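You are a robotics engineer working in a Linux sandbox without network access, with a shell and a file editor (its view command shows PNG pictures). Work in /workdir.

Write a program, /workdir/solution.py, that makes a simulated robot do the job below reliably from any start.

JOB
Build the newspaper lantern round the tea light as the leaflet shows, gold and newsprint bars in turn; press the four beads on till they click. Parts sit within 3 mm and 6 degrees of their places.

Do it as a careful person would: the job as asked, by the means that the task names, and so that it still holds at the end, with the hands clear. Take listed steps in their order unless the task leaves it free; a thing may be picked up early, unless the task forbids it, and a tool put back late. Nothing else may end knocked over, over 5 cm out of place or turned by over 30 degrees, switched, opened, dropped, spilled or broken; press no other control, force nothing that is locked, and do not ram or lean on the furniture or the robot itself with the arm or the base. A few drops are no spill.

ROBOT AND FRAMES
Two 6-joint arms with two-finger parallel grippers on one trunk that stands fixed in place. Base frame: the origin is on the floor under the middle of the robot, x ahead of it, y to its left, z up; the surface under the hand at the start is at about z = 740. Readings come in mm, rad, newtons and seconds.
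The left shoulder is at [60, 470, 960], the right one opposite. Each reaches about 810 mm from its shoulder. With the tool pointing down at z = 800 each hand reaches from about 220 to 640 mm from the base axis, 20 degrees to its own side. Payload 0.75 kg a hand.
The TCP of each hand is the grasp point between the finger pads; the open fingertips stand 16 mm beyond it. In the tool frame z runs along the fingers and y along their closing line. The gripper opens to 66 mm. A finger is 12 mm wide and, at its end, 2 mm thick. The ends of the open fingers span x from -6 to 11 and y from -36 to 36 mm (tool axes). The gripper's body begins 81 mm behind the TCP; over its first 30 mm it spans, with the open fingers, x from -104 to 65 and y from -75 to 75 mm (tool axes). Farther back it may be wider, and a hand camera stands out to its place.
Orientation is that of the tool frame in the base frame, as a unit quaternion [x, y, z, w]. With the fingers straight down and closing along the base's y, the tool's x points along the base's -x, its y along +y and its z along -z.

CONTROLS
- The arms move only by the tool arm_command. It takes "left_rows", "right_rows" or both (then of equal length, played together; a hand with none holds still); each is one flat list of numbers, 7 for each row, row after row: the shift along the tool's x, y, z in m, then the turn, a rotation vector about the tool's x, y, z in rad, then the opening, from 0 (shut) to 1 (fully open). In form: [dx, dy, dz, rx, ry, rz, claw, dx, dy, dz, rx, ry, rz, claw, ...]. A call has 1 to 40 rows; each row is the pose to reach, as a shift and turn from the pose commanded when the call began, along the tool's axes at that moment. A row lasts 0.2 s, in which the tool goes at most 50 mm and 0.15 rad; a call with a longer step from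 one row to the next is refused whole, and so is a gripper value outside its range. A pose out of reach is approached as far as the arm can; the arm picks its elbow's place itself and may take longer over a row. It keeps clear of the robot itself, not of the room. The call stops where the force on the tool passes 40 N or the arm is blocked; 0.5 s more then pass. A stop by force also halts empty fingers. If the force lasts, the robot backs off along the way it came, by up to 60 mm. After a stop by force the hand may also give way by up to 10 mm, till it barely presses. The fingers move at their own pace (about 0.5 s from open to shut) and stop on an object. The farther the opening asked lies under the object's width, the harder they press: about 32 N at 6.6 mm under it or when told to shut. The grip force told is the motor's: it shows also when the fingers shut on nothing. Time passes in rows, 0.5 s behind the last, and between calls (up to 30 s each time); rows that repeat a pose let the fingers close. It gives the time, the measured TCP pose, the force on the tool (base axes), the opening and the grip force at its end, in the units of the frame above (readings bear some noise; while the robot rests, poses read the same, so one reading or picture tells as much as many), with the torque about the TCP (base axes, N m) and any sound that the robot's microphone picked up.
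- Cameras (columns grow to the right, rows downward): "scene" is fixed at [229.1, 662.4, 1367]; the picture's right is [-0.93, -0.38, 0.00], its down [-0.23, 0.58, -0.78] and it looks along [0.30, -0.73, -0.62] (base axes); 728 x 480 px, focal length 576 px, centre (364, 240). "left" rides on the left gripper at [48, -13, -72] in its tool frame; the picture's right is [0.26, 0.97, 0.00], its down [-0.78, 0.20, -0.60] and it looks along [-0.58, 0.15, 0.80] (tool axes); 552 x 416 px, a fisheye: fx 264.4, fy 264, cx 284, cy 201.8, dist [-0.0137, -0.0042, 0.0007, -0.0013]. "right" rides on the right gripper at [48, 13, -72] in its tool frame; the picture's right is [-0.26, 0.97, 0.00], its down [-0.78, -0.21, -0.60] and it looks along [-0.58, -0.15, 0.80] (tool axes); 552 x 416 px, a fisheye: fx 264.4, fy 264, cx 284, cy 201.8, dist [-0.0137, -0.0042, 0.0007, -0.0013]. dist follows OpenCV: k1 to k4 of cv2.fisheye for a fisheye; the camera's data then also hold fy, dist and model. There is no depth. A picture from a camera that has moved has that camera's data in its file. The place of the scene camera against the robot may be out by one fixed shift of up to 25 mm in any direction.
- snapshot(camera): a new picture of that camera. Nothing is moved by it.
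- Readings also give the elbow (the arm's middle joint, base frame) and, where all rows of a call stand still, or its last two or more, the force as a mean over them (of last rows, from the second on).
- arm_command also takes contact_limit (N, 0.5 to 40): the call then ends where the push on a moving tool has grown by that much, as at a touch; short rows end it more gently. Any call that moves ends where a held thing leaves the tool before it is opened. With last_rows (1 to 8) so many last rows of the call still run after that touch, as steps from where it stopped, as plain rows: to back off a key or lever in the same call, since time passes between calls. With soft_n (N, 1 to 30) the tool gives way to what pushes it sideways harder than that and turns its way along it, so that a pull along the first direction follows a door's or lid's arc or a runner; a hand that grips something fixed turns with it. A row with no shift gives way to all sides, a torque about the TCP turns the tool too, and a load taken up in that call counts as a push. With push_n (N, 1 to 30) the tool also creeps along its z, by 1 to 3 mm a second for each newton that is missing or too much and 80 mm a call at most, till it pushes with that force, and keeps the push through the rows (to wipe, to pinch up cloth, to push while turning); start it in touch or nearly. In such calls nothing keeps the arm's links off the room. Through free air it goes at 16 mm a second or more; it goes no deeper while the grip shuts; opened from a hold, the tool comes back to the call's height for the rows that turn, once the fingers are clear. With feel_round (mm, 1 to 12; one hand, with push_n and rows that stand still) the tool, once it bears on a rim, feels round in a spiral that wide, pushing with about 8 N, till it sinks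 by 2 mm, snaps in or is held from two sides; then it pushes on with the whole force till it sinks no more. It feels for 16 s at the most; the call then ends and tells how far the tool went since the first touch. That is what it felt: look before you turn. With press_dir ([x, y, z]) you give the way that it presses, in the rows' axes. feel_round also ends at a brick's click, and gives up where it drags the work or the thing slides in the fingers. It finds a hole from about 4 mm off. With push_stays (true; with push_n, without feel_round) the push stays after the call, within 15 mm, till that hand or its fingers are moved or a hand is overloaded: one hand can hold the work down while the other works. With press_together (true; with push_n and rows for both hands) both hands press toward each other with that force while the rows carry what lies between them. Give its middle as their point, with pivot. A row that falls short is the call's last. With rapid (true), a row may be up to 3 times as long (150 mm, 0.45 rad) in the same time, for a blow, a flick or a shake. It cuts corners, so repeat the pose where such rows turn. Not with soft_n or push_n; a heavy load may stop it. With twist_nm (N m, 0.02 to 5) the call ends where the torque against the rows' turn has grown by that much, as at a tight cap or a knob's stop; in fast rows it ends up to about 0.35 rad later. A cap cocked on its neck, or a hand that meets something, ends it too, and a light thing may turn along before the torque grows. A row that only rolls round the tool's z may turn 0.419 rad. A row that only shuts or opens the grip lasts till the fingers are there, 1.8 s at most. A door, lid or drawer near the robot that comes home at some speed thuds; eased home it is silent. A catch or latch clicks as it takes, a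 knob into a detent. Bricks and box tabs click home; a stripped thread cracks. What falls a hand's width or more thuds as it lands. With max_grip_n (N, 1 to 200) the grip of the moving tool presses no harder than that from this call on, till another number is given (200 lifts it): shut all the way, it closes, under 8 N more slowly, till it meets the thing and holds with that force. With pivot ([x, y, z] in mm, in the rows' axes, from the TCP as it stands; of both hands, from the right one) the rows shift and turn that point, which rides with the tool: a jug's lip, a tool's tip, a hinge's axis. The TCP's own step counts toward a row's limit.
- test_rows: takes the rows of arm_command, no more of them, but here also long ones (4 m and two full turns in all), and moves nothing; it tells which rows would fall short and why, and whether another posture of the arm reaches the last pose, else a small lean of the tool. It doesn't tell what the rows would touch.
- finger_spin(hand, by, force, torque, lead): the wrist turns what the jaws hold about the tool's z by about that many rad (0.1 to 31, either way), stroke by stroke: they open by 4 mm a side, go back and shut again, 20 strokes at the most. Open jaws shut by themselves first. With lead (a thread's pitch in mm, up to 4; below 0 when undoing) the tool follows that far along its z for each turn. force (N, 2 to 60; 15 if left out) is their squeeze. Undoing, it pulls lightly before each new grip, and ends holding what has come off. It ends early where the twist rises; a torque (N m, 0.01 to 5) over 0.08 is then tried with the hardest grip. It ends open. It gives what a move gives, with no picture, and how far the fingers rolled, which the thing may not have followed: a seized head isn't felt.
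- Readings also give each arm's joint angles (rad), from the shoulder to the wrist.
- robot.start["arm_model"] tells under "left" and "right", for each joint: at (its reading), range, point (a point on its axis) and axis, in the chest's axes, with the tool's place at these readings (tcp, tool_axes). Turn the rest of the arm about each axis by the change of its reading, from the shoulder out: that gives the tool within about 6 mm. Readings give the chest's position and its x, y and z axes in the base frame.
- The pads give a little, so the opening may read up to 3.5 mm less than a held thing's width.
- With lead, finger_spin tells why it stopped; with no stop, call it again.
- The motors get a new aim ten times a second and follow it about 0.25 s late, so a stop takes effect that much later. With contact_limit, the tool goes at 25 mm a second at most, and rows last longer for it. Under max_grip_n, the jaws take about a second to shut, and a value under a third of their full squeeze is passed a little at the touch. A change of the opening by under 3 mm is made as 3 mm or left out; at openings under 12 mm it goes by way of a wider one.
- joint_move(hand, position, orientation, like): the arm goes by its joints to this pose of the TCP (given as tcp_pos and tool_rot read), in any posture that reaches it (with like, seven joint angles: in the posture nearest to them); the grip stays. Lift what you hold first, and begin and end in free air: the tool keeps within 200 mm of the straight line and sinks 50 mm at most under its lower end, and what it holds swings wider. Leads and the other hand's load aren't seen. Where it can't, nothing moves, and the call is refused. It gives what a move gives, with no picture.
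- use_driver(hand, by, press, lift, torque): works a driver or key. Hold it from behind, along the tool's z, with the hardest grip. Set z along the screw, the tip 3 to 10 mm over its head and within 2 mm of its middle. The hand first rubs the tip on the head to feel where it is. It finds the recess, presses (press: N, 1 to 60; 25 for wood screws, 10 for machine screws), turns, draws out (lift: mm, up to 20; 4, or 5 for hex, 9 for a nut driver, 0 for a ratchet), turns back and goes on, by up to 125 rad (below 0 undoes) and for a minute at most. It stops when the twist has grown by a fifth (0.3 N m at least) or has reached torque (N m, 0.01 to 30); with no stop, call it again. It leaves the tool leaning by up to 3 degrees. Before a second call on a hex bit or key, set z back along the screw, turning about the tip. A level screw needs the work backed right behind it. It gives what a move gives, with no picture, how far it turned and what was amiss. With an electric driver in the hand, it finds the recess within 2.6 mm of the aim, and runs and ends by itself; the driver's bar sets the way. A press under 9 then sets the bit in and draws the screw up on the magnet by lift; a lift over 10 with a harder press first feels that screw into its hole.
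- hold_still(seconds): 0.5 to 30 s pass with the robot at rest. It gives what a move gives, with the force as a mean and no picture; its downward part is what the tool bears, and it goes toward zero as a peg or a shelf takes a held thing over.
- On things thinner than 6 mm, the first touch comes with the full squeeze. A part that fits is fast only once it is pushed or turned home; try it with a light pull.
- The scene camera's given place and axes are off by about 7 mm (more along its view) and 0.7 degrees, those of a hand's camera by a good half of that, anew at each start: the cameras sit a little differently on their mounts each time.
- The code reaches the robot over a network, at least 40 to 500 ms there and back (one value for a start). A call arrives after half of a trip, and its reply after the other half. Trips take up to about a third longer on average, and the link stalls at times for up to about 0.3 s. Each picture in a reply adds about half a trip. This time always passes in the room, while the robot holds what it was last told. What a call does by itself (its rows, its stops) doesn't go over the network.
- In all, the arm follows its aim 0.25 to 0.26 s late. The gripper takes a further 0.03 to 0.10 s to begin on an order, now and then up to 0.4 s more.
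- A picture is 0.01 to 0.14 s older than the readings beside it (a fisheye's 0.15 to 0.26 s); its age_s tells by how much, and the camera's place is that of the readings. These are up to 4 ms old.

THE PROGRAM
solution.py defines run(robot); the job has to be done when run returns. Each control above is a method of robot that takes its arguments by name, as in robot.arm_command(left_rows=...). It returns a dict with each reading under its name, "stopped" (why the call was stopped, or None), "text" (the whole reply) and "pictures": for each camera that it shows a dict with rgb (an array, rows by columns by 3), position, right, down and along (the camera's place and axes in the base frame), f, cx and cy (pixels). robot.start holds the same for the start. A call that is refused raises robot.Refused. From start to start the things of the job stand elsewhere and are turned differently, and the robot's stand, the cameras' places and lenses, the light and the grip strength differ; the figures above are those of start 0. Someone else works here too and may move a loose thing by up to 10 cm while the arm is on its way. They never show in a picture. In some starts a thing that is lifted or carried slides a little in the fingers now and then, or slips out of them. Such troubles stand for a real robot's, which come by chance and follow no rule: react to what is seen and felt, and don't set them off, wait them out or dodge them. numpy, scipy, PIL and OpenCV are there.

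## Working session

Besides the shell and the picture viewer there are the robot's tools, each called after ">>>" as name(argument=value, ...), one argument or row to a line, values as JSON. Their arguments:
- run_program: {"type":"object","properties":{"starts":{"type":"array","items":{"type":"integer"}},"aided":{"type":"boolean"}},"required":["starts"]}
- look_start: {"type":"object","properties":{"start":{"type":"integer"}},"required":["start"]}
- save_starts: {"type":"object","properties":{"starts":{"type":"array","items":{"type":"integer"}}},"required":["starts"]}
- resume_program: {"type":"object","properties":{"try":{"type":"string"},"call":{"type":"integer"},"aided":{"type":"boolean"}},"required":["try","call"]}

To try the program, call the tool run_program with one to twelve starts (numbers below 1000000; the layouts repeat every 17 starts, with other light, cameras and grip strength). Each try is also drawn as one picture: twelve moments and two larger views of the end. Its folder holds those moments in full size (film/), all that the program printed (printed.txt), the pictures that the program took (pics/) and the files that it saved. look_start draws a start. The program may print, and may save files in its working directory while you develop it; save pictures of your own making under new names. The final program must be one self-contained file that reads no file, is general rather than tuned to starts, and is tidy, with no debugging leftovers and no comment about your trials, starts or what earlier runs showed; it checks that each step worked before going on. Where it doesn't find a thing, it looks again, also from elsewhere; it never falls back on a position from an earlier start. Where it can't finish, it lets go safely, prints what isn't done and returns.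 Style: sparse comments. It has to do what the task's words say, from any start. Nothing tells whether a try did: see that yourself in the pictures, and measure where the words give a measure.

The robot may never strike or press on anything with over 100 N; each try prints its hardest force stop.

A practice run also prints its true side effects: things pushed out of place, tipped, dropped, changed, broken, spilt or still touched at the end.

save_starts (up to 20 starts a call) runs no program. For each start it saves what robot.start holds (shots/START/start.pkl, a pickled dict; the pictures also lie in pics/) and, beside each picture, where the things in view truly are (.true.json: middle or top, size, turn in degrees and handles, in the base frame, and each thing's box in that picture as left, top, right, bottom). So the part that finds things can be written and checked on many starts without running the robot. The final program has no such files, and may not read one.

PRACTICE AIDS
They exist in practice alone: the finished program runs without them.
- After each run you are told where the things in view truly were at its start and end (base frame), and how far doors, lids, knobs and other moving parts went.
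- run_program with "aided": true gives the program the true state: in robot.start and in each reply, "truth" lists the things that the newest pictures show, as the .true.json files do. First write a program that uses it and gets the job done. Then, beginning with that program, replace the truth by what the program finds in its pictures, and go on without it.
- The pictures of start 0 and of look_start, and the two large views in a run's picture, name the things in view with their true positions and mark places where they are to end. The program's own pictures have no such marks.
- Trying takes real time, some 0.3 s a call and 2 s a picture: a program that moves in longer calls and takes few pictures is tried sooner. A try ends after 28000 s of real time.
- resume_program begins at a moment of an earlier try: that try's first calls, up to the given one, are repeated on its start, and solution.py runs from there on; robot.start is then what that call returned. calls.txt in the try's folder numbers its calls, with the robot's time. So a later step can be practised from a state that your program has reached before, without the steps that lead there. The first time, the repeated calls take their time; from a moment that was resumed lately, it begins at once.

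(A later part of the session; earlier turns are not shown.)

>>> run_program(
  starts=[208,200],
  aided=true,
)

```text
start 208: the program crashed; ended at 40 s after 24 calls; force stops 0; side effects: none; picture: runs/044_start208/film.png
truly, at the start (base frame, mm): battery tea light middle [499.0, -173.0, 770.0], turned -10.0 degrees; gold bar middle [611.0, -37.0, 759.0], turned 81.0 degrees; gold bar middle [413.0, -215.0, 759.0], turned 0.0 degrees; newsprint bar middle [385.0, 95.0, 759.0], turned 159.0 degrees; newsprint bar middle [394.0, -4.0, 759.0], turned -92.0 degrees; gold bar middle [413.0, 195.0, 759.0], turned 0.0 degrees; gold bar middle [390.0, -166.0, 759.0], turned 178.0 degrees; newsprint bar middle [395.0, 273.0, 757.0], turned 13.0 degrees; newsprint bar middle [518.0, -287.0, 758.0], turned -72.0 degrees; bangle crown middle [558.0, 165.0, 756.0], turned -82.0 degrees; top bead middle [623.0, -284.0, 760.0], turned -38.0 degrees; top bead middle [571.0, -148.0, 760.0], turned 36.0 degrees; top bead middle [351.0, -48.0, 760.0], turned 136.0 degrees; top bead middle [626.0, -125.0, 760.0], turned 145.0 degrees; lantern foot middle [508.0, -10.0, 797.0], turned -90.0 degrees; blue work board middle [488.0, -10.0, 751.0], turned -90.0 degrees
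truly, at the end (base frame, mm): battery tea light middle [499.0, -173.0, 770.0], turned -10.0 degrees; gold bar middle [611.0, -37.0, 759.0], turned 81.0 degrees; gold bar middle [413.0, -215.0, 759.0], turned 0.0 degrees; newsprint bar middle [385.0, 95.0, 759.0], turned 159.0 degrees; newsprint bar middle [394.0, -4.0, 759.0], turned -92.0 degrees; gold bar middle [413.0, 195.0, 759.0], turned 0.0 degrees; gold bar middle [390.0, -166.0, 759.0], turned 178.0 degrees; newsprint bar middle [395.0, 273.0, 757.0], turned 13.0 degrees; newsprint bar middle [518.0, -287.0, 758.0], turned -72.0 degrees; bangle crown middle [558.0, 165.0, 756.0], turned -82.0 degrees; top bead middle [623.0, -284.0, 760.0], turned -38.0 degrees; top bead middle [571.0, -148.0, 760.0], turned 36.0 degrees; top bead middle [351.0, -48.0, 760.0], turned 136.0 degrees; top bead middle [626.0, -125.0, 760.0], turned 145.0 degrees; lantern foot middle [508.0, -10.0, 797.0], turned -90.0 degrees; blue work board middle [488.0, -10.0, 751.0], turned -90.0 degrees
Traceback (most recent call last):
  File "solution.py", line 14, in run
    try: b.prepare(); b.build()
                      ~~~~~~~^^
  File "/workdir/lib.py", line 1987, in build
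    self.advance(kind, seats)
    ~~~~~~~~~~~~^^^^^^^^^^^^^
  File "solution.py", line 11, in advance
    super().advance(kind,seats)
    ~~~~~~~~~~~~~~~^^^^^^^^^^^^
  File "/workdir/aided.py", line 59, in advance
    flog('----- call',s.robot.n,'sim %.0f real %.0f'%(s.robot.t,time.time()-s.t0)); s.dump(f'st{s.robot.n}.pkl'); s.save()
                                                                                    ~~~~~~^^^^^^^^^^^^^^^^^^^^^^
  File "/workdir/aided.py", line 62, in dump
    with open(name,'wb') as f: Pk(f).dump(({k:v for k,v in s.__dict__.items() if k not in('book','t0')},s.robot.n))
                               ~~~~~~~~~~^^^^^^^^^^^^^^^^^^^^^^^^^^^^^^^^^^^^^^^^^^^^^^^^^^^^^^^^^^^^^^^^^^^^^^^^^^
AttributeError: Can't get local object 'run.<locals>.<lambda>'

start 200: the program crashed; ended at 55 s after 28 calls; force stops 0; side effects: none; picture: runs/044_start200/film.png
truly, at the start (base frame, mm): battery tea light middle [483.0, -274.0, 770.0], turned -103.0 degrees; gold bar middle [413.0, 95.0, 759.0], turned 0.0 degrees; gold bar middle [450.0, -203.0, 759.0], turned -178.0 degrees; newsprint bar middle [573.0, 107.0, 759.0], turned -163.0 degrees; newsprint bar middle [579.0, -214.0, 759.0], turned 81.0 degrees; gold bar middle [389.0, 166.0, 759.0], turned -152.0 degrees; gold bar middle [423.0, -113.0, 759.0], turned 173.0 degrees; newsprint bar middle [403.0, 276.0, 756.0], turned 29.0 degrees; newsprint bar middle [578.0, -314.0, 750.0], turned 179.0 degrees; bangle crown middle [573.0, 251.0, 756.0], turned -111.0 degrees; top bead middle [560.0, -117.0, 760.0], turned -35.0 degrees; top bead middle [433.0, -275.0, 760.0], turned 47.0 degrees; top bead middle [416.0, -12.0, 760.0], turned -97.0 degrees; top bead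 middle [381.0, -240.0, 760.0], turned 74.0 degrees; lantern foot middle [508.0, -10.0, 797.0], turned -90.0 degrees; blue work board middle [488.0, -10.0, 751.0], turned -90.0 degrees
truly, at the end (base frame, mm): battery tea light middle [483.0, -274.0, 770.0], turned -103.0 degrees; gold bar middle [413.0, 95.0, 759.0], turned 0.0 degrees; gold bar middle [450.0, -203.0, 759.0], turned -178.0 degrees; newsprint bar middle [573.0, 107.0, 759.0], turned -163.0 degrees; newsprint bar middle [579.0, -214.0, 759.0], turned 81.0 degrees; gold bar middle [389.0, 166.0, 759.0], turned -152.0 degrees; gold bar middle [423.0, -113.0, 759.0], turned 173.0 degrees; newsprint bar middle [403.0, 276.0, 756.0], turned 29.0 degrees; newsprint bar middle [578.0, -314.0, 750.0], turned 179.0 degrees; bangle crown middle [573.0, 251.0, 756.0], turned -111.0 degrees; top bead middle [560.0, -117.0, 760.0], turned -35.0 degrees; top bead middle [433.0, -275.0, 760.0], turned 47.0 degrees; top bead middle [416.0, -12.0, 760.0], turned -97.0 degrees; top bead middle [381.0, -240.0, 760.0], turned 74.0 degrees; lantern foot middle [508.0, -10.0, 797.0], turned -90.0 degrees; blue work board middle [488.0, -10.0, 751.0], turned -90.0 degrees
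Traceback (most recent call last):
  File "solution.py", line 14, in run
    try: b.prepare(); b.build()
                      ~~~~~~~^^
  File "/workdir/lib.py", line 1987, in build
    self.advance(kind, seats)
    ~~~~~~~~~~~~^^^^^^^^^^^^^
  File "solution.py", line 11, in advance
    super().advance(kind,seats)
    ~~~~~~~~~~~~~~~^^^^^^^^^^^^
  File "/workdir/aided.py", line 59, in advance
    flog('----- call',s.robot.n,'sim %.0f real %.0f'%(s.robot.t,time.time()-s.t0)); s.dump(f'st{s.robot.n}.pkl'); s.save()
                                                                                    ~~~~~~^^^^^^^^^^^^^^^^^^^^^^
  File "/workdir/aided.py", line 62, in dump
    with open(name,'wb') as f: Pk(f).dump(({k:v for k,v in s.__dict__.items() if k not in('book','t0')},s.robot.n))
                               ~~~~~~~~~~^^^^^^^^^^^^^^^^^^^^^^^^^^^^^^^^^^^^^^^^^^^^^^^^^^^^^^^^^^^^^^^^^^^^^^^^^^
AttributeError: Can't get local object 'run.<locals>.<lambda>'
```

```bash
cd /workdir && cat x_far.py | head -60 && ls && cat lg.sh && cat st.py
```

```text
import sys; sys.path.insert(0,'/workdir')
from aided import *
class X(Dev):
    k=0
    def set_down(s,hand):
        s.dump(f'sd{s.robot.n}.pkl'); s.k+=1
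        if s.k>3 or time.time()-s.t0>420: raise KeyError
        super().set_down(hand)
    def advance(s,kind,seats):
        if kind is NEWS_BAR: raise KeyError
        super().advance(kind,seats)
def run(robot):
    b=X(robot); b.leave=lambda:None
    try: b.prepare(); b.build()
    except KeyError: b.save()
__pycache__
a.pkl
aided.py
an1.py
an2.py
an3.py
an4.py
an5.py
an6.py
b.pkl
beads.pkl
build.py
d1.txt
d2.txt
dev.py
dry.py
e1.py
e10.py
e11.py
e12.py
e13.py
e14.py
e2.py
e3.py
e4.py
e5.py
e6.py
e7.py
e8.py
e9.py
ed.py
err.pkl
final.py
kin.py
lg.sh
lib.py
mkbeads.py
mont.py
old
pics
runs
shots
show.py
sm.sh
solution.py
src
st.py
start0
sv.py
t1.py
t10.py
t11.py
t12.py
t13.py
t14.py
t15.py
t16.py
t17.py
t18.py
t19.py
t2.py
t20.py
t21.py
t22.py
t23.py
t24.py
t25.py
t26.py
t27.py
t28.py
t29.py
t3.py
t30.pkl
t30.py
t31.py
t32.pkl
t32.py
t33.py
t34.py
t35.pkl
t35.py
t36.py
t37.py
t38.py
t39.py
t4.py
t40.py
t41.py
t42.py
t43.py
t44.py
t45.py
t46.py
t47.py
t48.py
t49.py
t5.py
t50.py
t51.py
t52.py
t53.py
t54.py
t55.py
t56.py
t57.py
t58.py
t59.py
t6.py
t60.py
t61.py
t62.py
t63.py
t64.py
t65.py
t66.py
t67.py
t68.py
t69.py
t7.py
t70.py
t8.py
t9.py
tm.py
tm2.py
unused.py
v
vw.py
x_b2.py
x_back.py
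x_bars.py
x_beads.py
x_creep.py
x_eye.py
x_faces.py
x_far.py
x_full.py
x_noise.py
x_part.py
xp.py
#!/bin/bash
# lg.sh run [from to]: condensed log
awk -v a=${2:-0} -v b=${3:-99999} '/^----- call/{n=$3} /call [0-9]+$/{n=$NF} {if(n>=a&&n<=b)print}' runs/$1/log.txt | grep -E "${4:-^-----|=====|shut|entered|placed|TROUBLE|hole in|release cost|set down|press|!!|study|lose|confirm|closer}" | sed 's/  */ /g' | cut -c1-170
# load a dumped builder state offline
from aided import *
import lib
class Rb:
    class Refused(Exception): pass
    n=0; truth=[]
def state(run,n):
    b=Builder.__new__(Builder); u=Up(open(f'/workdir/runs/{run}/st{n}.pkl','rb')); u.robot=Rb; d,_=u.load(); b.__dict__.update(d); return b
```

```bash
cd /workdir && wc -l src/*.py && cat src/k_job.py
```

```text
   101 src/a_base.py
   144 src/b_solids.py
    37 src/c_models.py
   170 src/d_view.py
   260 src/e_arm.py
    98 src/f_room.py
   140 src/g_kinds.py
   209 src/h_see.py
   223 src/i_cell.py
   120 src/j_find.py
   514 src/k_job.py
  2016 total


# ---------------------------------------------------------------- the job

def slot(x, y, z, yaw=0.0):
    return pose(rz(yaw), (x, y, z))


def layer(index):
    z = FOOT_TOP + BAR_HEIGHT * (index + 0.5)
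    return [slot(0, s, z) if index % 2 else slot(s, 0, z, np.pi / 2) for s in (SPAN, -SPAN)]


STEPS = ([(LIGHT, [slot(0, 0, FOOT_TOP)])] + [(BARS[i % 2], layer(i)) for i in range(4)]
         + [(CROWN, [slot(0, 0, 78)]), (BEAD, [slot(x, y, 89) for x, y in POSTS])])
LIFTS = (0, 15, 42)
DROP = {kind: 3.5 if kind is BEAD else 0.5 for kind in KINDS}  # how far above its seat a part is let go
PRESSES = ((0, 14), (12, 14), (0, 18), (7, 16))  # opening and force, tried in turn
LEANS = np.array([ry(a) @ rx(b) @ DOWN for a in np.arange(-1, 1.05, 0.1) for b in np.arange(-0.9, 0.95, 0.1)])


def offset(part, seat):
    """How far the part's points are from a seat, sideways and upward, at the most."""
    points = part.kind.bulk[:, :3]
    moves = carry(part.place, points) - np.array([carry(seat @ turn, points) for turn in part.kind.turns])
    moves = moves[np.argmin(np.abs(moves).sum((1, 2)))]
    if not part.kind.period:
        moves[:, :2] = moves[:, :2].mean(0)
    return np.linalg.norm(moves[:, :2], axis=1).max(), moves[:, 2].max()


def steep(tools):
    """No cost for tool poses that are steep enough for work over the foot, and an infinite one for the others."""
    return np.where((tools[..., 2, 2] < -0.53) & (np.abs(tools[..., 2, 1]) < 0.48), 0, np.inf)


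def under_tips(turn, opening):
    """Where in the tool frame the centre of a bead is when the fingertips bear on it from above."""
    if opening:
        return TIP + np.sqrt(BEAD_RADIUS ** 2 - opening ** 2 / 4) * UP
    return TIP - BEAD_RADIUS * turn[2] - (0, np.clip(12 * turn[2, 1], -1.2, 1.2), 0)


def lays(part):
    """Poses in which a held part can be let go on the board, each with a cost."""
    for lean in LEANS:
        place = pose(lean @ part.grasp[:3, :3])
        tilt = min(tilt_of(place), np.pi - tilt_of(place)) if part.kind.period else tilt_of(place)
        if part.kind is BEAD:
            # Let go half tipped, it would roll away.
            cost, height = 8 * (0.5 < tilt < 1.25) + 10 * lean[2, 1] ** 2, min(6.5 + 4 * tilt, 8.7)
        else:
            cost, height = 20 * abs(place[2, 0]) * (part.kind in BARS), -np.min(moved(place, part.kind.bulk) @ [0, 0, 1, -1])
        for drop in (0, 2, 4, 6):
            yield 6 * tilt + cost + 0.3 * drop, shift(z=height + drop) @ place


def patience(part):
    """The cost up to which a direct way is better than setting the part down for a new grip."""
    return 7 + 6 * part.handled


class Builder(Finder):
    def release_terms(self, part, seat):
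        """The openings, obstacles and heights by which a tool pose at a seat is rated."""
        hold = part.kind.hold
        rises = np.linspace(DROP[part.kind] + 1.3, max(POST_TOP + 10 - seat[2, 3], 20), 4)
        return (hold.widths[1], hold.loose), self.bulk(part), rises

    def roomiest(self, hand, bead, bulk):
        """The grip on a bead that leaves the most room, never mind its hole, sought ever closer round the best ones."""
        low, high = np.array([(-np.pi, -0.6, -1.2, -3.2, -0.7, 1.5), (np.pi, 0.6, 1.2, 3.2, 0.7, 3)])
        random = np.random.default_rng(bead.misses)
        values = random.uniform(low, high, (2500, 6))
        for spread in (0.1, 0.07, 0.05, 0.03, 0.015, 0):
            turns = Rotation.from_euler('ZXY', values[:, :3]).as_matrix() @ DOWN
            tools = np.array([pose(turn, bead.place[:3, 3] + turn @ (off - TIP)) for turn, off in zip(turns, values[:, 3:])])
            fees = 3.5 + 3 * tilt_of(bead.place) + 0.25 * np.abs(values[:, 3]) - 0.5 * values[:, 5] + values[:, 1] ** 2
            cost = fees + strain(hand.gauge.joints(tools))
            best = np.argsort(cost)[:400]
            gap = np.min([self.gap(hand, raised(tools[best], rise), ANYHOW.wide, bulk) for rise in LIFTS], 0)
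            best = best[np.argsort(cost[best] + 5 * np.maximum(1 - gap / 6, 0) ** 2)[:15]]
            values = np.clip(values[best] + spread * np.minimum(high - low, 3) * random.normal(size=(16, 15, 6)), low, high)
            values = values.reshape(-1, 6)
        cost, at = self.cheapest(hand, tools[best], fees[best], (ANYHOW.wide,), bulk, LIFTS)
        return cost, hand, ANYHOW, inv(bead.place) @ tools[best][at]

    def easiest(self, part, bulk):
        """The easiest way to take a part up, never mind what for: cost, hand, hold, grip."""
        ways = []
        for hand, hold in product(self.hands, part.kind.holds):
            grips = part.kind.turns[:, None] @ hold.grips
            cost, at = self.cheapest(hand, part.place @ grips, hold.fees_for(part), (hold.wide,), bulk, LIFTS)
            ways.append((cost, hand, hold, grips[at]))
        if part.kind is BEAD and min(map(first, ways)) > 2.5 + 3 * tilt_of(part.place):
            ways += [self.roomiest(hand, part, bulk) for hand in self.hands]
        return min(ways, key=first)

    def plans(self, part, seats, bulk):
        """For each seat the best way to take a part, for it or just to set it down anew: cost, hand, hold, grip."""
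        kind, hold, plans = part.kind, part.kind.hold, [(np.inf,)] * len(seats)
        grips = kind.turns[:, None] @ hold.grips
        for hand in self.hands:
            take = hold.fees_for(part) + self.rate(hand, part.place @ grips, (hold.wide,), bulk, LIFTS)
            for k, seat in enumerate(seats):
                tools = (self.foot @ seat @ kind.turns)[:, None] @ hold.grips
                cost, (_, best) = self.cheapest(hand, tools, take.min(0) + steep(tools), *self.release_terms(part, seat))
                plans[k] = min(plans[k], (cost, hand, hold, grips[np.argmin(take[:, best]), best]), key=first)
        if max(map(first, plans)) > patience(part):
            cost, *way = self.easiest(part, bulk)
            plans = [min(plan, (cost + patience(part), *way), key=first) for plan in plans]
        return plans

    def outlook(self, part, spots, seat):
        """Roughly what it will cost to bring a part from each of the spots to a seat."""
        kind, hold, costs = part.kind, part.kind.hold, []
        for hand in self.hands:
            tools = (self.foot @ seat @ kind.turns)[:, None] @ hold.grips
            give = (steep(tools) + self.rate(hand, tools, *self.release_terms(part, seat))).min(0)
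            give = hold.fees + np.minimum(give, 10)
            takes = steep(spots[0] @ kind.turns[:, None] @ hold.grips).min(0)
            for k in np.argsort(give + takes)[:14 if kind is BEAD else 6]:
                tools = spots[:, None] @ kind.turns @ hold.grips[k]
                costs.append(give[k] + (steep(tools) + strain(hand.gauge.joints(tools))).min(1))
        return np.minimum(np.min(costs, 0), 30)

    def confirm(self, part, hand):
        """Looks whether a loose part still lies where it did, refines its pose, and tells how sure that is; 1 is sure."""
        kind, view, turn = part.kind, self.look(hand), part.place[:3, :3]
        spread = (5, 5, 0.8) if kind is BEAD else (3, 3, 0.2, 0.003, 0.003, 0.1 if kind.period else 0.003)
        fit = self.fit(part, [view], spread, (12, 5, 4), pose(turn.T))
        if fit.cover > 0.55 and fit.count > 8:
            part.place = fit.place
            return 1
        if kind is BEAD:
            return fit.cover
        score, place = lay(kind, [view], spot_of(part.place), (roll_of(part.place),))
        log('  confirm', round(score, 2), twist(place))
        if score > kind.clear:
            part.place = place if kind.period else pose(turn, place[:3, 3])
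        return score / kind.clear

    def pick(self, part, plan):
        """Takes a part up and checks that the fingers have it."""
        _, hand, hold, grip = plan
        log('=====', part.kind.name, round(plan[0], 1), hand.name, 9 if hold is ANYHOW else part.kind.holds.index(hold), twist(part.place), twist(grip @ shift(*TIP) @ pose(DOWN)))
        kind, hover = part.kind, raised(part.place @ grip, LIFTS[-1])
        roomy = min(self.gap(hand, hover[None], width, self.bulk())[0] for width in (GAPE, 44)) > 12
        self.travel(hand, hover, GAPE if roomy else hold.wide)
        if self.confirm(part, hand) < 1 and not part.steady:
            self.lose(part, 'is not where it was')
        part.steady = False
        if roomy:
            hand.grip(hold.wide)
        for _ in range(4):
            rise = hand.settle(part.place @ grip, TIP, (1.5, 0.9, 1.3), 3)
            self.check(hand)
            if kind is not BEAD and rise < 3.5:
                part.place = shift(z=rise) @ part.place
            sure = self.confirm(part, hand)
            miss = twist(shift(*-TIP) @ inv(hand.tool) @ part.place @ grip @ shift(*TIP))
            x, _, depth = TIP - carry(inv(hand.tool), part.place[:3, 3])
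            within = np.abs(miss[:3]).max() < 4.5 and (kind is not BEAD or (abs(x) < 4.5 and depth > 0.4))
            if rise > 5 or (within and np.all(np.abs(miss[:3]) < (2.5, 1.6, 2.2))):
                break
        log('  there', x, depth, sure)
        if not within or (sure < 0.2 and rise):
            part.misses += 1
            self.lose(part, 'could not be reached')
        hand.grip(0, hold.force)
        if hand.stopped:
            hand.grip(0, hold.force)
        log('  shut', hand.width, miss * [1, 1, 1, 57, 57, 57])
        if not hold.widths[0] < hand.width < hold.widths[1] + (hold is BY_RODS) * 6:
            part.misses += 1
            hand.grip(max(hold.wide, hand.width + 8))
            self.lose(part, 'was not caught')
        grasp = shift(*TIP) @ untwist(miss * [1, 0, 1, 0, 1, 0]) @ shift(*-TIP) @ inv(grip)
        if kind in BARS and hand.width < BY_RODS.widths[1]:
            # The pads have turned it flat against them.
            grasp[:3, :3] = swing(grasp[:3, 1], [0, np.sign(grasp[1, 1]), 0]) @ grasp[:3, :3]
        hand.take(part, hold, grasp)
        hand.line(raised(shift(z=5) @ hand.tool, LIFTS[-1] - 5), 15)
        self.check(hand)
        self.draw_back()

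    def choose(self, kind, free):
        """A part for one of the free seats, such that the other parts suit the seats still to come, and its plan."""
        seats = free + [seat for other, later in STEPS for seat in later if other is kind and seat[2, 3] > free[0][2, 3]]
        loose = [part for part in self.parts if part.kind is kind and part.seat is None]
        for squeeze in (0, 1.5, 3) if loose else ():
            plans = [self.plans(part, seats, self.bulk() - (0, 0, 0, squeeze)) for part in loose]
            costs = np.array([[min(plan[0], 100) + 2 * part.misses for plan in row] for part, row in zip(loose, plans)])
            pairs = zip(*linear_sum_assignment(np.where(np.arange(len(seats)) < len(free), costs - 200, 0.9 * costs)))
            cost, i, j = min((costs[i, j], i, j) for i, j in pairs if j < len(free))
            if cost < 100:
                loose[i].goal = seats[j]
                return loose[i], plans[i][j]
        if loose:
            self.lose(loose[0], 'is out of reach')
        raise Trouble(f'no {kind.name} is to be seen')

    def fetch(self, kind, free):
        """Takes up a part for one of the free seats and tells with which hand."""
        part, plan = self.choose(kind, free)
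        while awkward(part) and not part.studied:
            self.study(part)
            part, plan = self.choose(kind, free)
        self.pick(part, plan)
        return part.hand

    def clear_the_back(self):
        """Brings forward a part that the lantern would later keep the hands from."""
        for part in self.parts:
            x, y = part.place[:2, 3]
            if x > 0 and beyond_foot(x, y) < 100 and not part.handled and part.misses < 4 and part.kind is not LIGHT:
                index = max(k for k, (kind, _) in enumerate(STEPS) if kind is part.kind)
                built = [moved(seat, kind.bulk) for kind, seats in STEPS[:index + 1] for seat in seats]
                plan = self.easiest(part, self.bulk() - (0, 0, 0, 1))
                if self.easiest(part, np.vstack([self.bulk()] + built))[0] > plan[0] + 1.5:
                    if not part.studied:
                        self.study(part)
                        return self.clear_the_back()
                    part.goal = min(STEPS[index][1], key=lambda seat: -y * seat[1, 3])
                    self.pick(part, plan)
                    self.set_down(part.hand)

    def inspect(self, hand):
        """Shows a held bead to the cameras till they have found its hole."""
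        bead, watcher, centre = hand.load, self.other(hand), np.array([-105, 0, 130.0])
        turns = np.array([rz(a) @ ry(b) @ DOWN for a in np.arange(24) * TAU / 24 for b in np.arange(-1.5, 1.6, 0.25)])
        fit = self.fit(bead, [self.look(hand)], (2, 0.5, 2), (8,), inv(bead.grasp))
        bead.place, signs = fit.place, 0.6 * fit.hole_signs(hand.tool[:3, :3])
        tools = np.array([pose(turn, centre - turn @ bead.grasp[:3, 3]) for turn in turns])
        expected, between_pads = -bead.grasp[:3, 2], np.abs(NORMALS[:, 1]) < 0.7
        for way in sorted((ry(a)[:, 2] for a in (0, -0.8, -1.65, 0.9)), key=lambda way: -way @ expected):
            if np.max(signs * between_pads) < 0.16:
                fees = 12 * (1 - turns @ way @ unit((-0.3, watcher.side, 0.1)))
                self.travel(hand, tools[self.cheapest(hand, tools, fees, (hand.width,), self.bulk(), (0,), 40)[1]])
                facing = sphere(300) @ hand.tool[:3, :3] @ way
                self.vantage([watcher], centre[None], sphere(300)[facing > 0.7], (140, 170, 200), 8 * (1 - facing[facing > 0.7]))
                signs += self.fit(bead, [self.look(watcher)], (4, 4, 4), (14,)).hole_signs(hand.tool[:3, :3])
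        hole = hole_from(signs * between_pads)
        log('  hole in tool', hole, 'expected', expected)
        # A hole that shows nowhere is under a pad.
        bead.grasp[:3, :3] = swing(-UP, (0, 1, 0) if hole is None else hole)

    def set_down(self, hand):
        """Lays the held part on a free spot of the board, as nearly upright as the arm can."""
        part, bulk = hand.load, self.bulk()
        kind, loose = part.kind, part.hold.loose
        fees, places = (np.array(a) for a in zip(*lays(part)))
        gap = ground_gap(shift(y=170) @ places @ inv(part.grasp), loose, np.inf)
        fees = fees + np.where(gap > 1, 3 * np.maximum(1 - gap / 6, 0) ** 2, np.inf)
        best = np.argsort(fees)[:5]
        spots = np.array([slot(x, y, 0, a) for x in range(-120, 81, 25) for y in range(-225, 226, 25)
                          for a in np.arange(12) * TAU / 12
                          if beyond_foot(x, y) > 25 and beyond_board(x, y) < (-55 if kind is BEAD else 0)])
        room = load_gap(spots @ places[best[0]], kind.bulk, bulk)
        spots, room = spots[room > 6], room[room > 6]
        tipped = kind is BEAD and tilt_of(places[best[0]]) > 0.7
        rest = places[best[0]] if tipped else pose(rz(yaw_of(places[best[0]])), kind.under * UP)
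        extra = (6 * np.maximum(1 - room / 40, 0) ** 2 + self.outlook(part, spots @ rest, part.goal)
                 + np.linalg.norm((spots - part.place)[:, :2, 3], axis=1) / 300)
        tools = spots[:, None] @ places[best] @ inv(part.grasp)
        cost, at = self.cheapest(hand, tools, extra[:, None] + fees[best], (hand.width, loose), bulk, LIFTS)
        log('  set down', round(cost, 1), twist(tools[at] @ part.grasp))
        if cost == np.inf:
            raise Trouble(f'there is no room to set a {kind.name} down')
        self.travel(hand, shift(z=35) @ tools[at])
        self.look(hand)
        hand.settle(tools[at], part.grasp[:3, 3], (4, 4, 2), 2)
        self.check(hand)
        part.handled += 1
        hand.let_go()
        self.release(hand, max(loose, hand.width + 7), 45)
        self.lose(part, 'was set down')

    def release(self, hand, opening, rise):
        hand.grip(opening)
        hand.line(raised(hand.tool, rise), 12)
        self.check(hand)

    def measure(self, hand):
        """Finds the foot and the held part in new pictures of both hands."""
        part, views = hand.load, [self.look(h) for h in self.hands]
        others = self.bodies() + [(BOARD, pose())]
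        foot = Fit([(view, FOOT, view.blockers + others) for view in views], self.foot,
                   (0.6, 0.6, 0.2, 0.001, 0.001, 0.008), (4, 4), prior=pose())
        if foot.cover < 0.25 and sum(len(edges.points) for edges in foot.edges) > 40:
            raise Trouble('the foot does not stand between its pegs')
        self.foot = foot.place
        fits, near, far = [], (14, 7, 4, 4), (35, 20, 10, 4, 4)
        for reaches, x, z in ((near, 0, 0), (near, 0, 6), (near, 0, -6), (near, 8, 0), (near, -8, 0), (far, 0, 0)):
            fits.append(self.fit(part, views, (3, 0.8, 3, 0.03, 0.12, 0.025), reaches, inv(part.grasp) @ shift(*TIP), (x, 0, z)))
            if fits[-1].cover > 0.75:
                break
        fit = max(fits, key=lambda fit: fit.cover * fit.count)
        if fit.cover < 0.45:
            part.fumbles += 1
            raise Trouble(f'a {part.kind.name} is not as it should be in the fingers')
        part.place = fit.place
        log('  foot', twist(self.foot) * [1, 1, 1, 57, 57, 57], 'part', twist(part.place) * [1, 1, 1, 57, 57, 57])

    def watch(self, hand, tools):
        """Brings the other hand to watch the held part at the first of these tool poses, from a new side each time."""
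        part, watcher = hand.load, self.other(hand)
        points = carry(tools[0] @ part.grasp, part.kind.skin[::6])
        sight = unit(carry(tools[0], hand.mount[:3, 3]) - points.mean(0))
        # Outlines show best against the board.
        behind = points[:, None] - AROUND * points[:, None, 2:] / AROUND[:, 2:]
        fees = 3 * (AROUND @ sight) ** 2 + 4 * np.mean(beyond_board(*behind.T[:2]) > -10, 1) * (part.kind is not BEAD)
        fees += sum(2 * np.maximum(AROUND @ side, 0) ** 8 for side in part.sides)
        self.vantage([watcher], points, AROUND, (170, 200, 240), fees, [hand.gauge.exact_joints(tool) for tool in tools])
        part.sides.append(unit(carry(watcher.tool, watcher.mount[:3, 3]) - points.mean(0)))

    def thread(self, hand, seat):
        """Brings the held part over its seat and lowers it until the posts, or the ring, have taken it."""
        part, kind = hand.load, hand.load.kind
        touch, above = (z + kind.under - seat[2, 3] for z in (kind.mouth, POST_TOP + 14))
        # A bead that misses its post turns in the fingers, so it gets one short try.
        tries, hover, depth, near = (1, 3, 5.5, 0.6) if kind is BEAD else (3, 4, 10, 1.2 if kind is LIGHT else 0.8)

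        def goal(rise):
            return shift(z=rise) @ self.foot @ seat @ inv(part.grasp)

        self.travel(hand, goal(above))
        for _ in range(tries):
            self.watch(hand, [goal(rise) for rise in (touch, 0, above + 15)])
            if part.place[2, 3] > seat[2, 3] + touch + 25:
                hand.line(goal(touch + 14), 12)
                self.check(hand)
            self.measure(hand)
            for _ in range(3):
                hand.settle(goal(touch + hover), part.grasp[:3, 3], (near, near, 1.5), 3, 16)
                self.check(hand)
                aimed = goal(0)  # DEV
                self.measure(hand)
                log('  offset', offset(part, self.foot @ seat), 'moved', (goal(0) - aimed)[:3, 3])
                if offset(part, self.foot @ seat)[0] < 2.2:
                    break
            start, end = goal(touch + hover), goal(max(touch - depth, -1))
            hand.follow(hand.run_up(start, 16) + hand.straight(start, end, 2.5))
            self.check(hand)
            for stirs in range(3):
                self.measure(hand)
                aside, up = offset(part, self.foot @ seat)
                log('  entered', aside, up, touch)
                if aside < 6.5 and up < touch - min(2.5, touch / 3):
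                    return up
                if aside > 4 or stirs == 2:
                    break
                # It has stuck on the tip of a post.
                hand.stir(part.grasp[:3, 3], (self.foot @ seat - part.place)[:2, 3])
                self.check(hand)
            hand.line(shift(z=depth + 7) @ hand.tool, 5)
            self.check(hand)
        part.misses, part.fumbles = part.misses + 1, part.fumbles + 1
        raise Trouble(f'a {kind.name} does not go into its place')

    def put(self, hand, seat, up):
        """Lowers a part that is so far up its posts and lets it go."""
        part = hand.load
        if up > DROP[part.kind] + 2.5:
            hand.line(shift(z=DROP[part.kind] - up) @ hand.tool, 6)
            self.check(hand)
        hand.leave_in(seat)
        self.release(hand, part.kind.hold.loose, POST_TOP + 14 + part.kind.under - seat[2, 3])

    def secure(self, part):
        """Looks whether a part that was let go sits in its seat, and pushes it home if need be."""
        hand, seat, kind = part.giver, self.foot @ part.seat, part.kind
        level = min(seat @ kind.turns, key=lambda place: np.abs(place - part.place)[:3, :3].sum())
        rises = np.arange(0, np.clip((part.place - seat)[2, 3] + 2, 1, POST_TOP + 5 - seat[2, 3]), 7)
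        for closer in (False, True):
            views, fits = list(self.close_views(seat)) if closer else [self.look(h) for h in self.hands], []
            for rise in rises:
                part.place = shift(z=rise) @ level
                fits.append(self.fit(part, views, (1.5, 1.5, 4, 0.03, 0.06, 0.03), (10, 4, 4)))
            fit = max(fits, key=lambda fit: fit.cover * fit.count)
            if fit.cover > 0.4 and fit.count > (8 if kind is BEAD else 20):
                break
        if fit.cover > 0.25:
            part.place = fit.place
        aside, up = offset(part, seat)
        log('  placed', aside, up)
        if fit.cover <= 0.25 or aside > 4.5:
            self.lose(part, 'did not stay in its place')
        if up > (4 if kind.period else 6.5):
            tool = part.place @ inv(part.grasp)
            self.travel(hand, shift(z=POST_TOP + 25 - seat[2, 3]) @ tool, kind.hold.loose)
            hand.settle(tool, TIP, (1.5, 1.2, 2), 2)
            self.check(hand)
            hand.grip(0, part.hold.force)
            hand.take(part, part.hold, part.grasp)
            if kind is not BEAD:
                self.put(hand, part.seat, up)
        else:
            if kind is BEAD and not part.clicked:
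                self.press(part, *PRESSES[part.presses % len(PRESSES)])
            part.done = part.clicked or kind is not BEAD
        if not part.done:
            raise Trouble(f'a {kind.name} is not home')

    def press(self, bead, opening, force):
        """Presses a bead home with the fingertips, shut or nearly so and set along the way that the arm yields."""
        centre, leans, plans = carry(self.foot @ bead.seat, 1.7 * UP), np.arange(-0.6, 0.61, 0.05), []
        for hand in self.hands:
            x, y, _ = centre - carry(inv(hand.gauge.site), (60, hand.side * 470, 0))
            turns = [rz(np.arctan2(y, x) + a) @ rx(lean) @ DOWN for a in (-np.pi / 2, np.pi / 2) for lean in leans]
            tools = np.array([pose(turn, centre) @ shift(*-under_tips(turn, opening)) for turn in turns])
            cost, at = self.cheapest(hand, tools, 6 * np.tile(leans, 2) ** 2, (12,), self.bulk(bead), (-3, 15))
            plans.append((cost, hand, tools[at]))
        _, hand, tool = min(plans, key=first)
        point, bead.presses = carry(inv(tool), centre), bead.presses + 1
        self.travel(hand, raised(tool, 25))
        self.look(hand)
        hand.opening, hand.clicked = opening, False
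        hand.line(raised(tool, 13), 8)
        for _ in range(3):
            hand.settle(raised(tool, 4.5), point, (1, 0.5, 1.3), 5)
            self.check(hand)
            fit = self.fit(bead, [self.look(hand)], (1, 1, 1), (6,))
            miss = np.clip((carry(inv(hand.tool), fit.place[:3, 3]) - point)[1], -3, 3)
            log('  centred', miss, carry(inv(hand.tool), fit.place[:3, 3]) - point, carry(inv(hand.tool), centre) - point)
            if fit.cover < 0.55 or abs(miss) < 0.7:
                break
            tool = tool @ shift(y=(carry(inv(tool), fit.place[:3, 3]) - point)[1])
        hand.line(tool, 1.5)
        # Each joint is led by just what a straight push asks of it, so that the tips don't roll the bead.
        start, per_newton = hand.aim, -hand.slopes(point)[2] / 1000 / STIFFNESS
        hand.send([start + share * force * per_newton for share in (0.2, 0.4, 0.6, 0.8, 1, 1, 1, 0.5, 0)])
        log('  press', opening, force, hand.name, 'lean', tool[2, 1], hand.clicked, carry(hand.tool, point) - centre)
        bead.clicked, hand.opening = hand.clicked, opening and BEAD.hold.loose
        hand.line(raised(tool, 25), 12)
        self.check(hand)

    def advance(self, kind, seats):
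        """Does the next thing toward having parts of a kind in all these seats."""
        hand = next((hand for hand in self.hands if hand.load), None)
        seated = [part for part in self.parts if part.seat is not None and not part.hand]
        free = [seat for seat in seats if not any(part.seat is seat for part in seated)]
        waiting = [part for part in seated if not part.done and (part.presses < 3 or not free)]
        if waiting and not hand:
            return self.secure(min(waiting, key=lambda part: part.presses))
        hand = hand or self.fetch(kind, free)
        part, part.seat = hand.load, None
        if part.kind is not kind:
            return self.set_down(hand)
        if kind is BEAD:
            self.inspect(hand)
        tools = self.foot @ np.array(free)[:, None] @ kind.turns @ inv(part.grasp)
        fees = steep(tools) + [[seat is not part.goal] for seat in free]
        cost, (k, turn) = self.cheapest(hand, tools, fees, *self.release_terms(part, free[0]))
        log('  release cost', round(cost, 1), free[k] is part.goal)
        ill_held = part.hold is ANYHOW or hand.width > kind.hold.widths[1] or part.fumbles > 1
        if ill_held or cost > (2 + 0.7 * part.handled if kind is BEAD else patience(part) + 3):
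            return self.set_down(hand)
        part.goal, hand.clicked = free[k], False
        self.put(hand, part.goal, self.thread(hand, part.goal @ kind.turns[turn]))

    def draw_back(self):
        """Lifts the hands, and what they hold, clear of the work."""
        for hand in self.hands:
            lowest = np.min(hand.load.bulk @ [0, 0, 1, -1]) if hand.load else carry(hand.tool, TIP)[2]
            rise = (POST_TOP + 15 if beyond_foot(*hand.tool[:2, 3]) < 10 else 35) - lowest
            if rise > 8:
                hand.line(shift(z=rise + 5) @ hand.tool, 10)
                self.check(hand)

    def done(self, seat):
        return any(part.seat is seat and part.done for part in self.parts)

    def build(self):
        for kind, seats in STEPS:
            troubles = []
            while not all(self.done(seat) for seat in seats):
                try:
                    self.draw_back()
                    wanting = not any(part.kind is kind and not part.done for part in self.parts)
                    if self.lost and (self.stale or wanting) and len(self.free_hands()) == 2:
                        self.survey()
                    if kind is LIGHT and len(self.free_hands()) == 2:
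                        self.clear_the_back()
                    self.advance(kind, seats)
                except (Trouble, self.robot.Refused) as trouble:
                    log('TROUBLE', trouble)
                    troubles.append(trouble)
                    if len(troubles) > 10 + 4 * len(seats):
                        raise

    def leave(self):
        """Sets down what is still held and takes the hands up and away."""
        for hand in self.hands * 3:
            rest = backward(hand.side, pose(DOWN, (330, hand.side * 180, 1040)))
            with suppress(Trouble, self.robot.Refused):
                self.draw_back()
                if hand.load:
                    self.set_down(hand)
                if np.abs(hand.q - rest).max() > 0.1:
                    self.travel(hand, hand.gauge.tool(rest))


def run(robot):
    builder = Builder(robot)
    try:
        for hand in builder.hands:
            builder.calibrate(hand)
            builder.locate(hand)
        builder.build()
    except (Trouble, robot.Refused) as trouble:
        missing = [kind.name for kind, seats in STEPS for seat in seats if not builder.done(seat)]
        print(f'Stopped because {trouble}. Not in place: {", ".join(missing)}.')
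    builder.leave()
```

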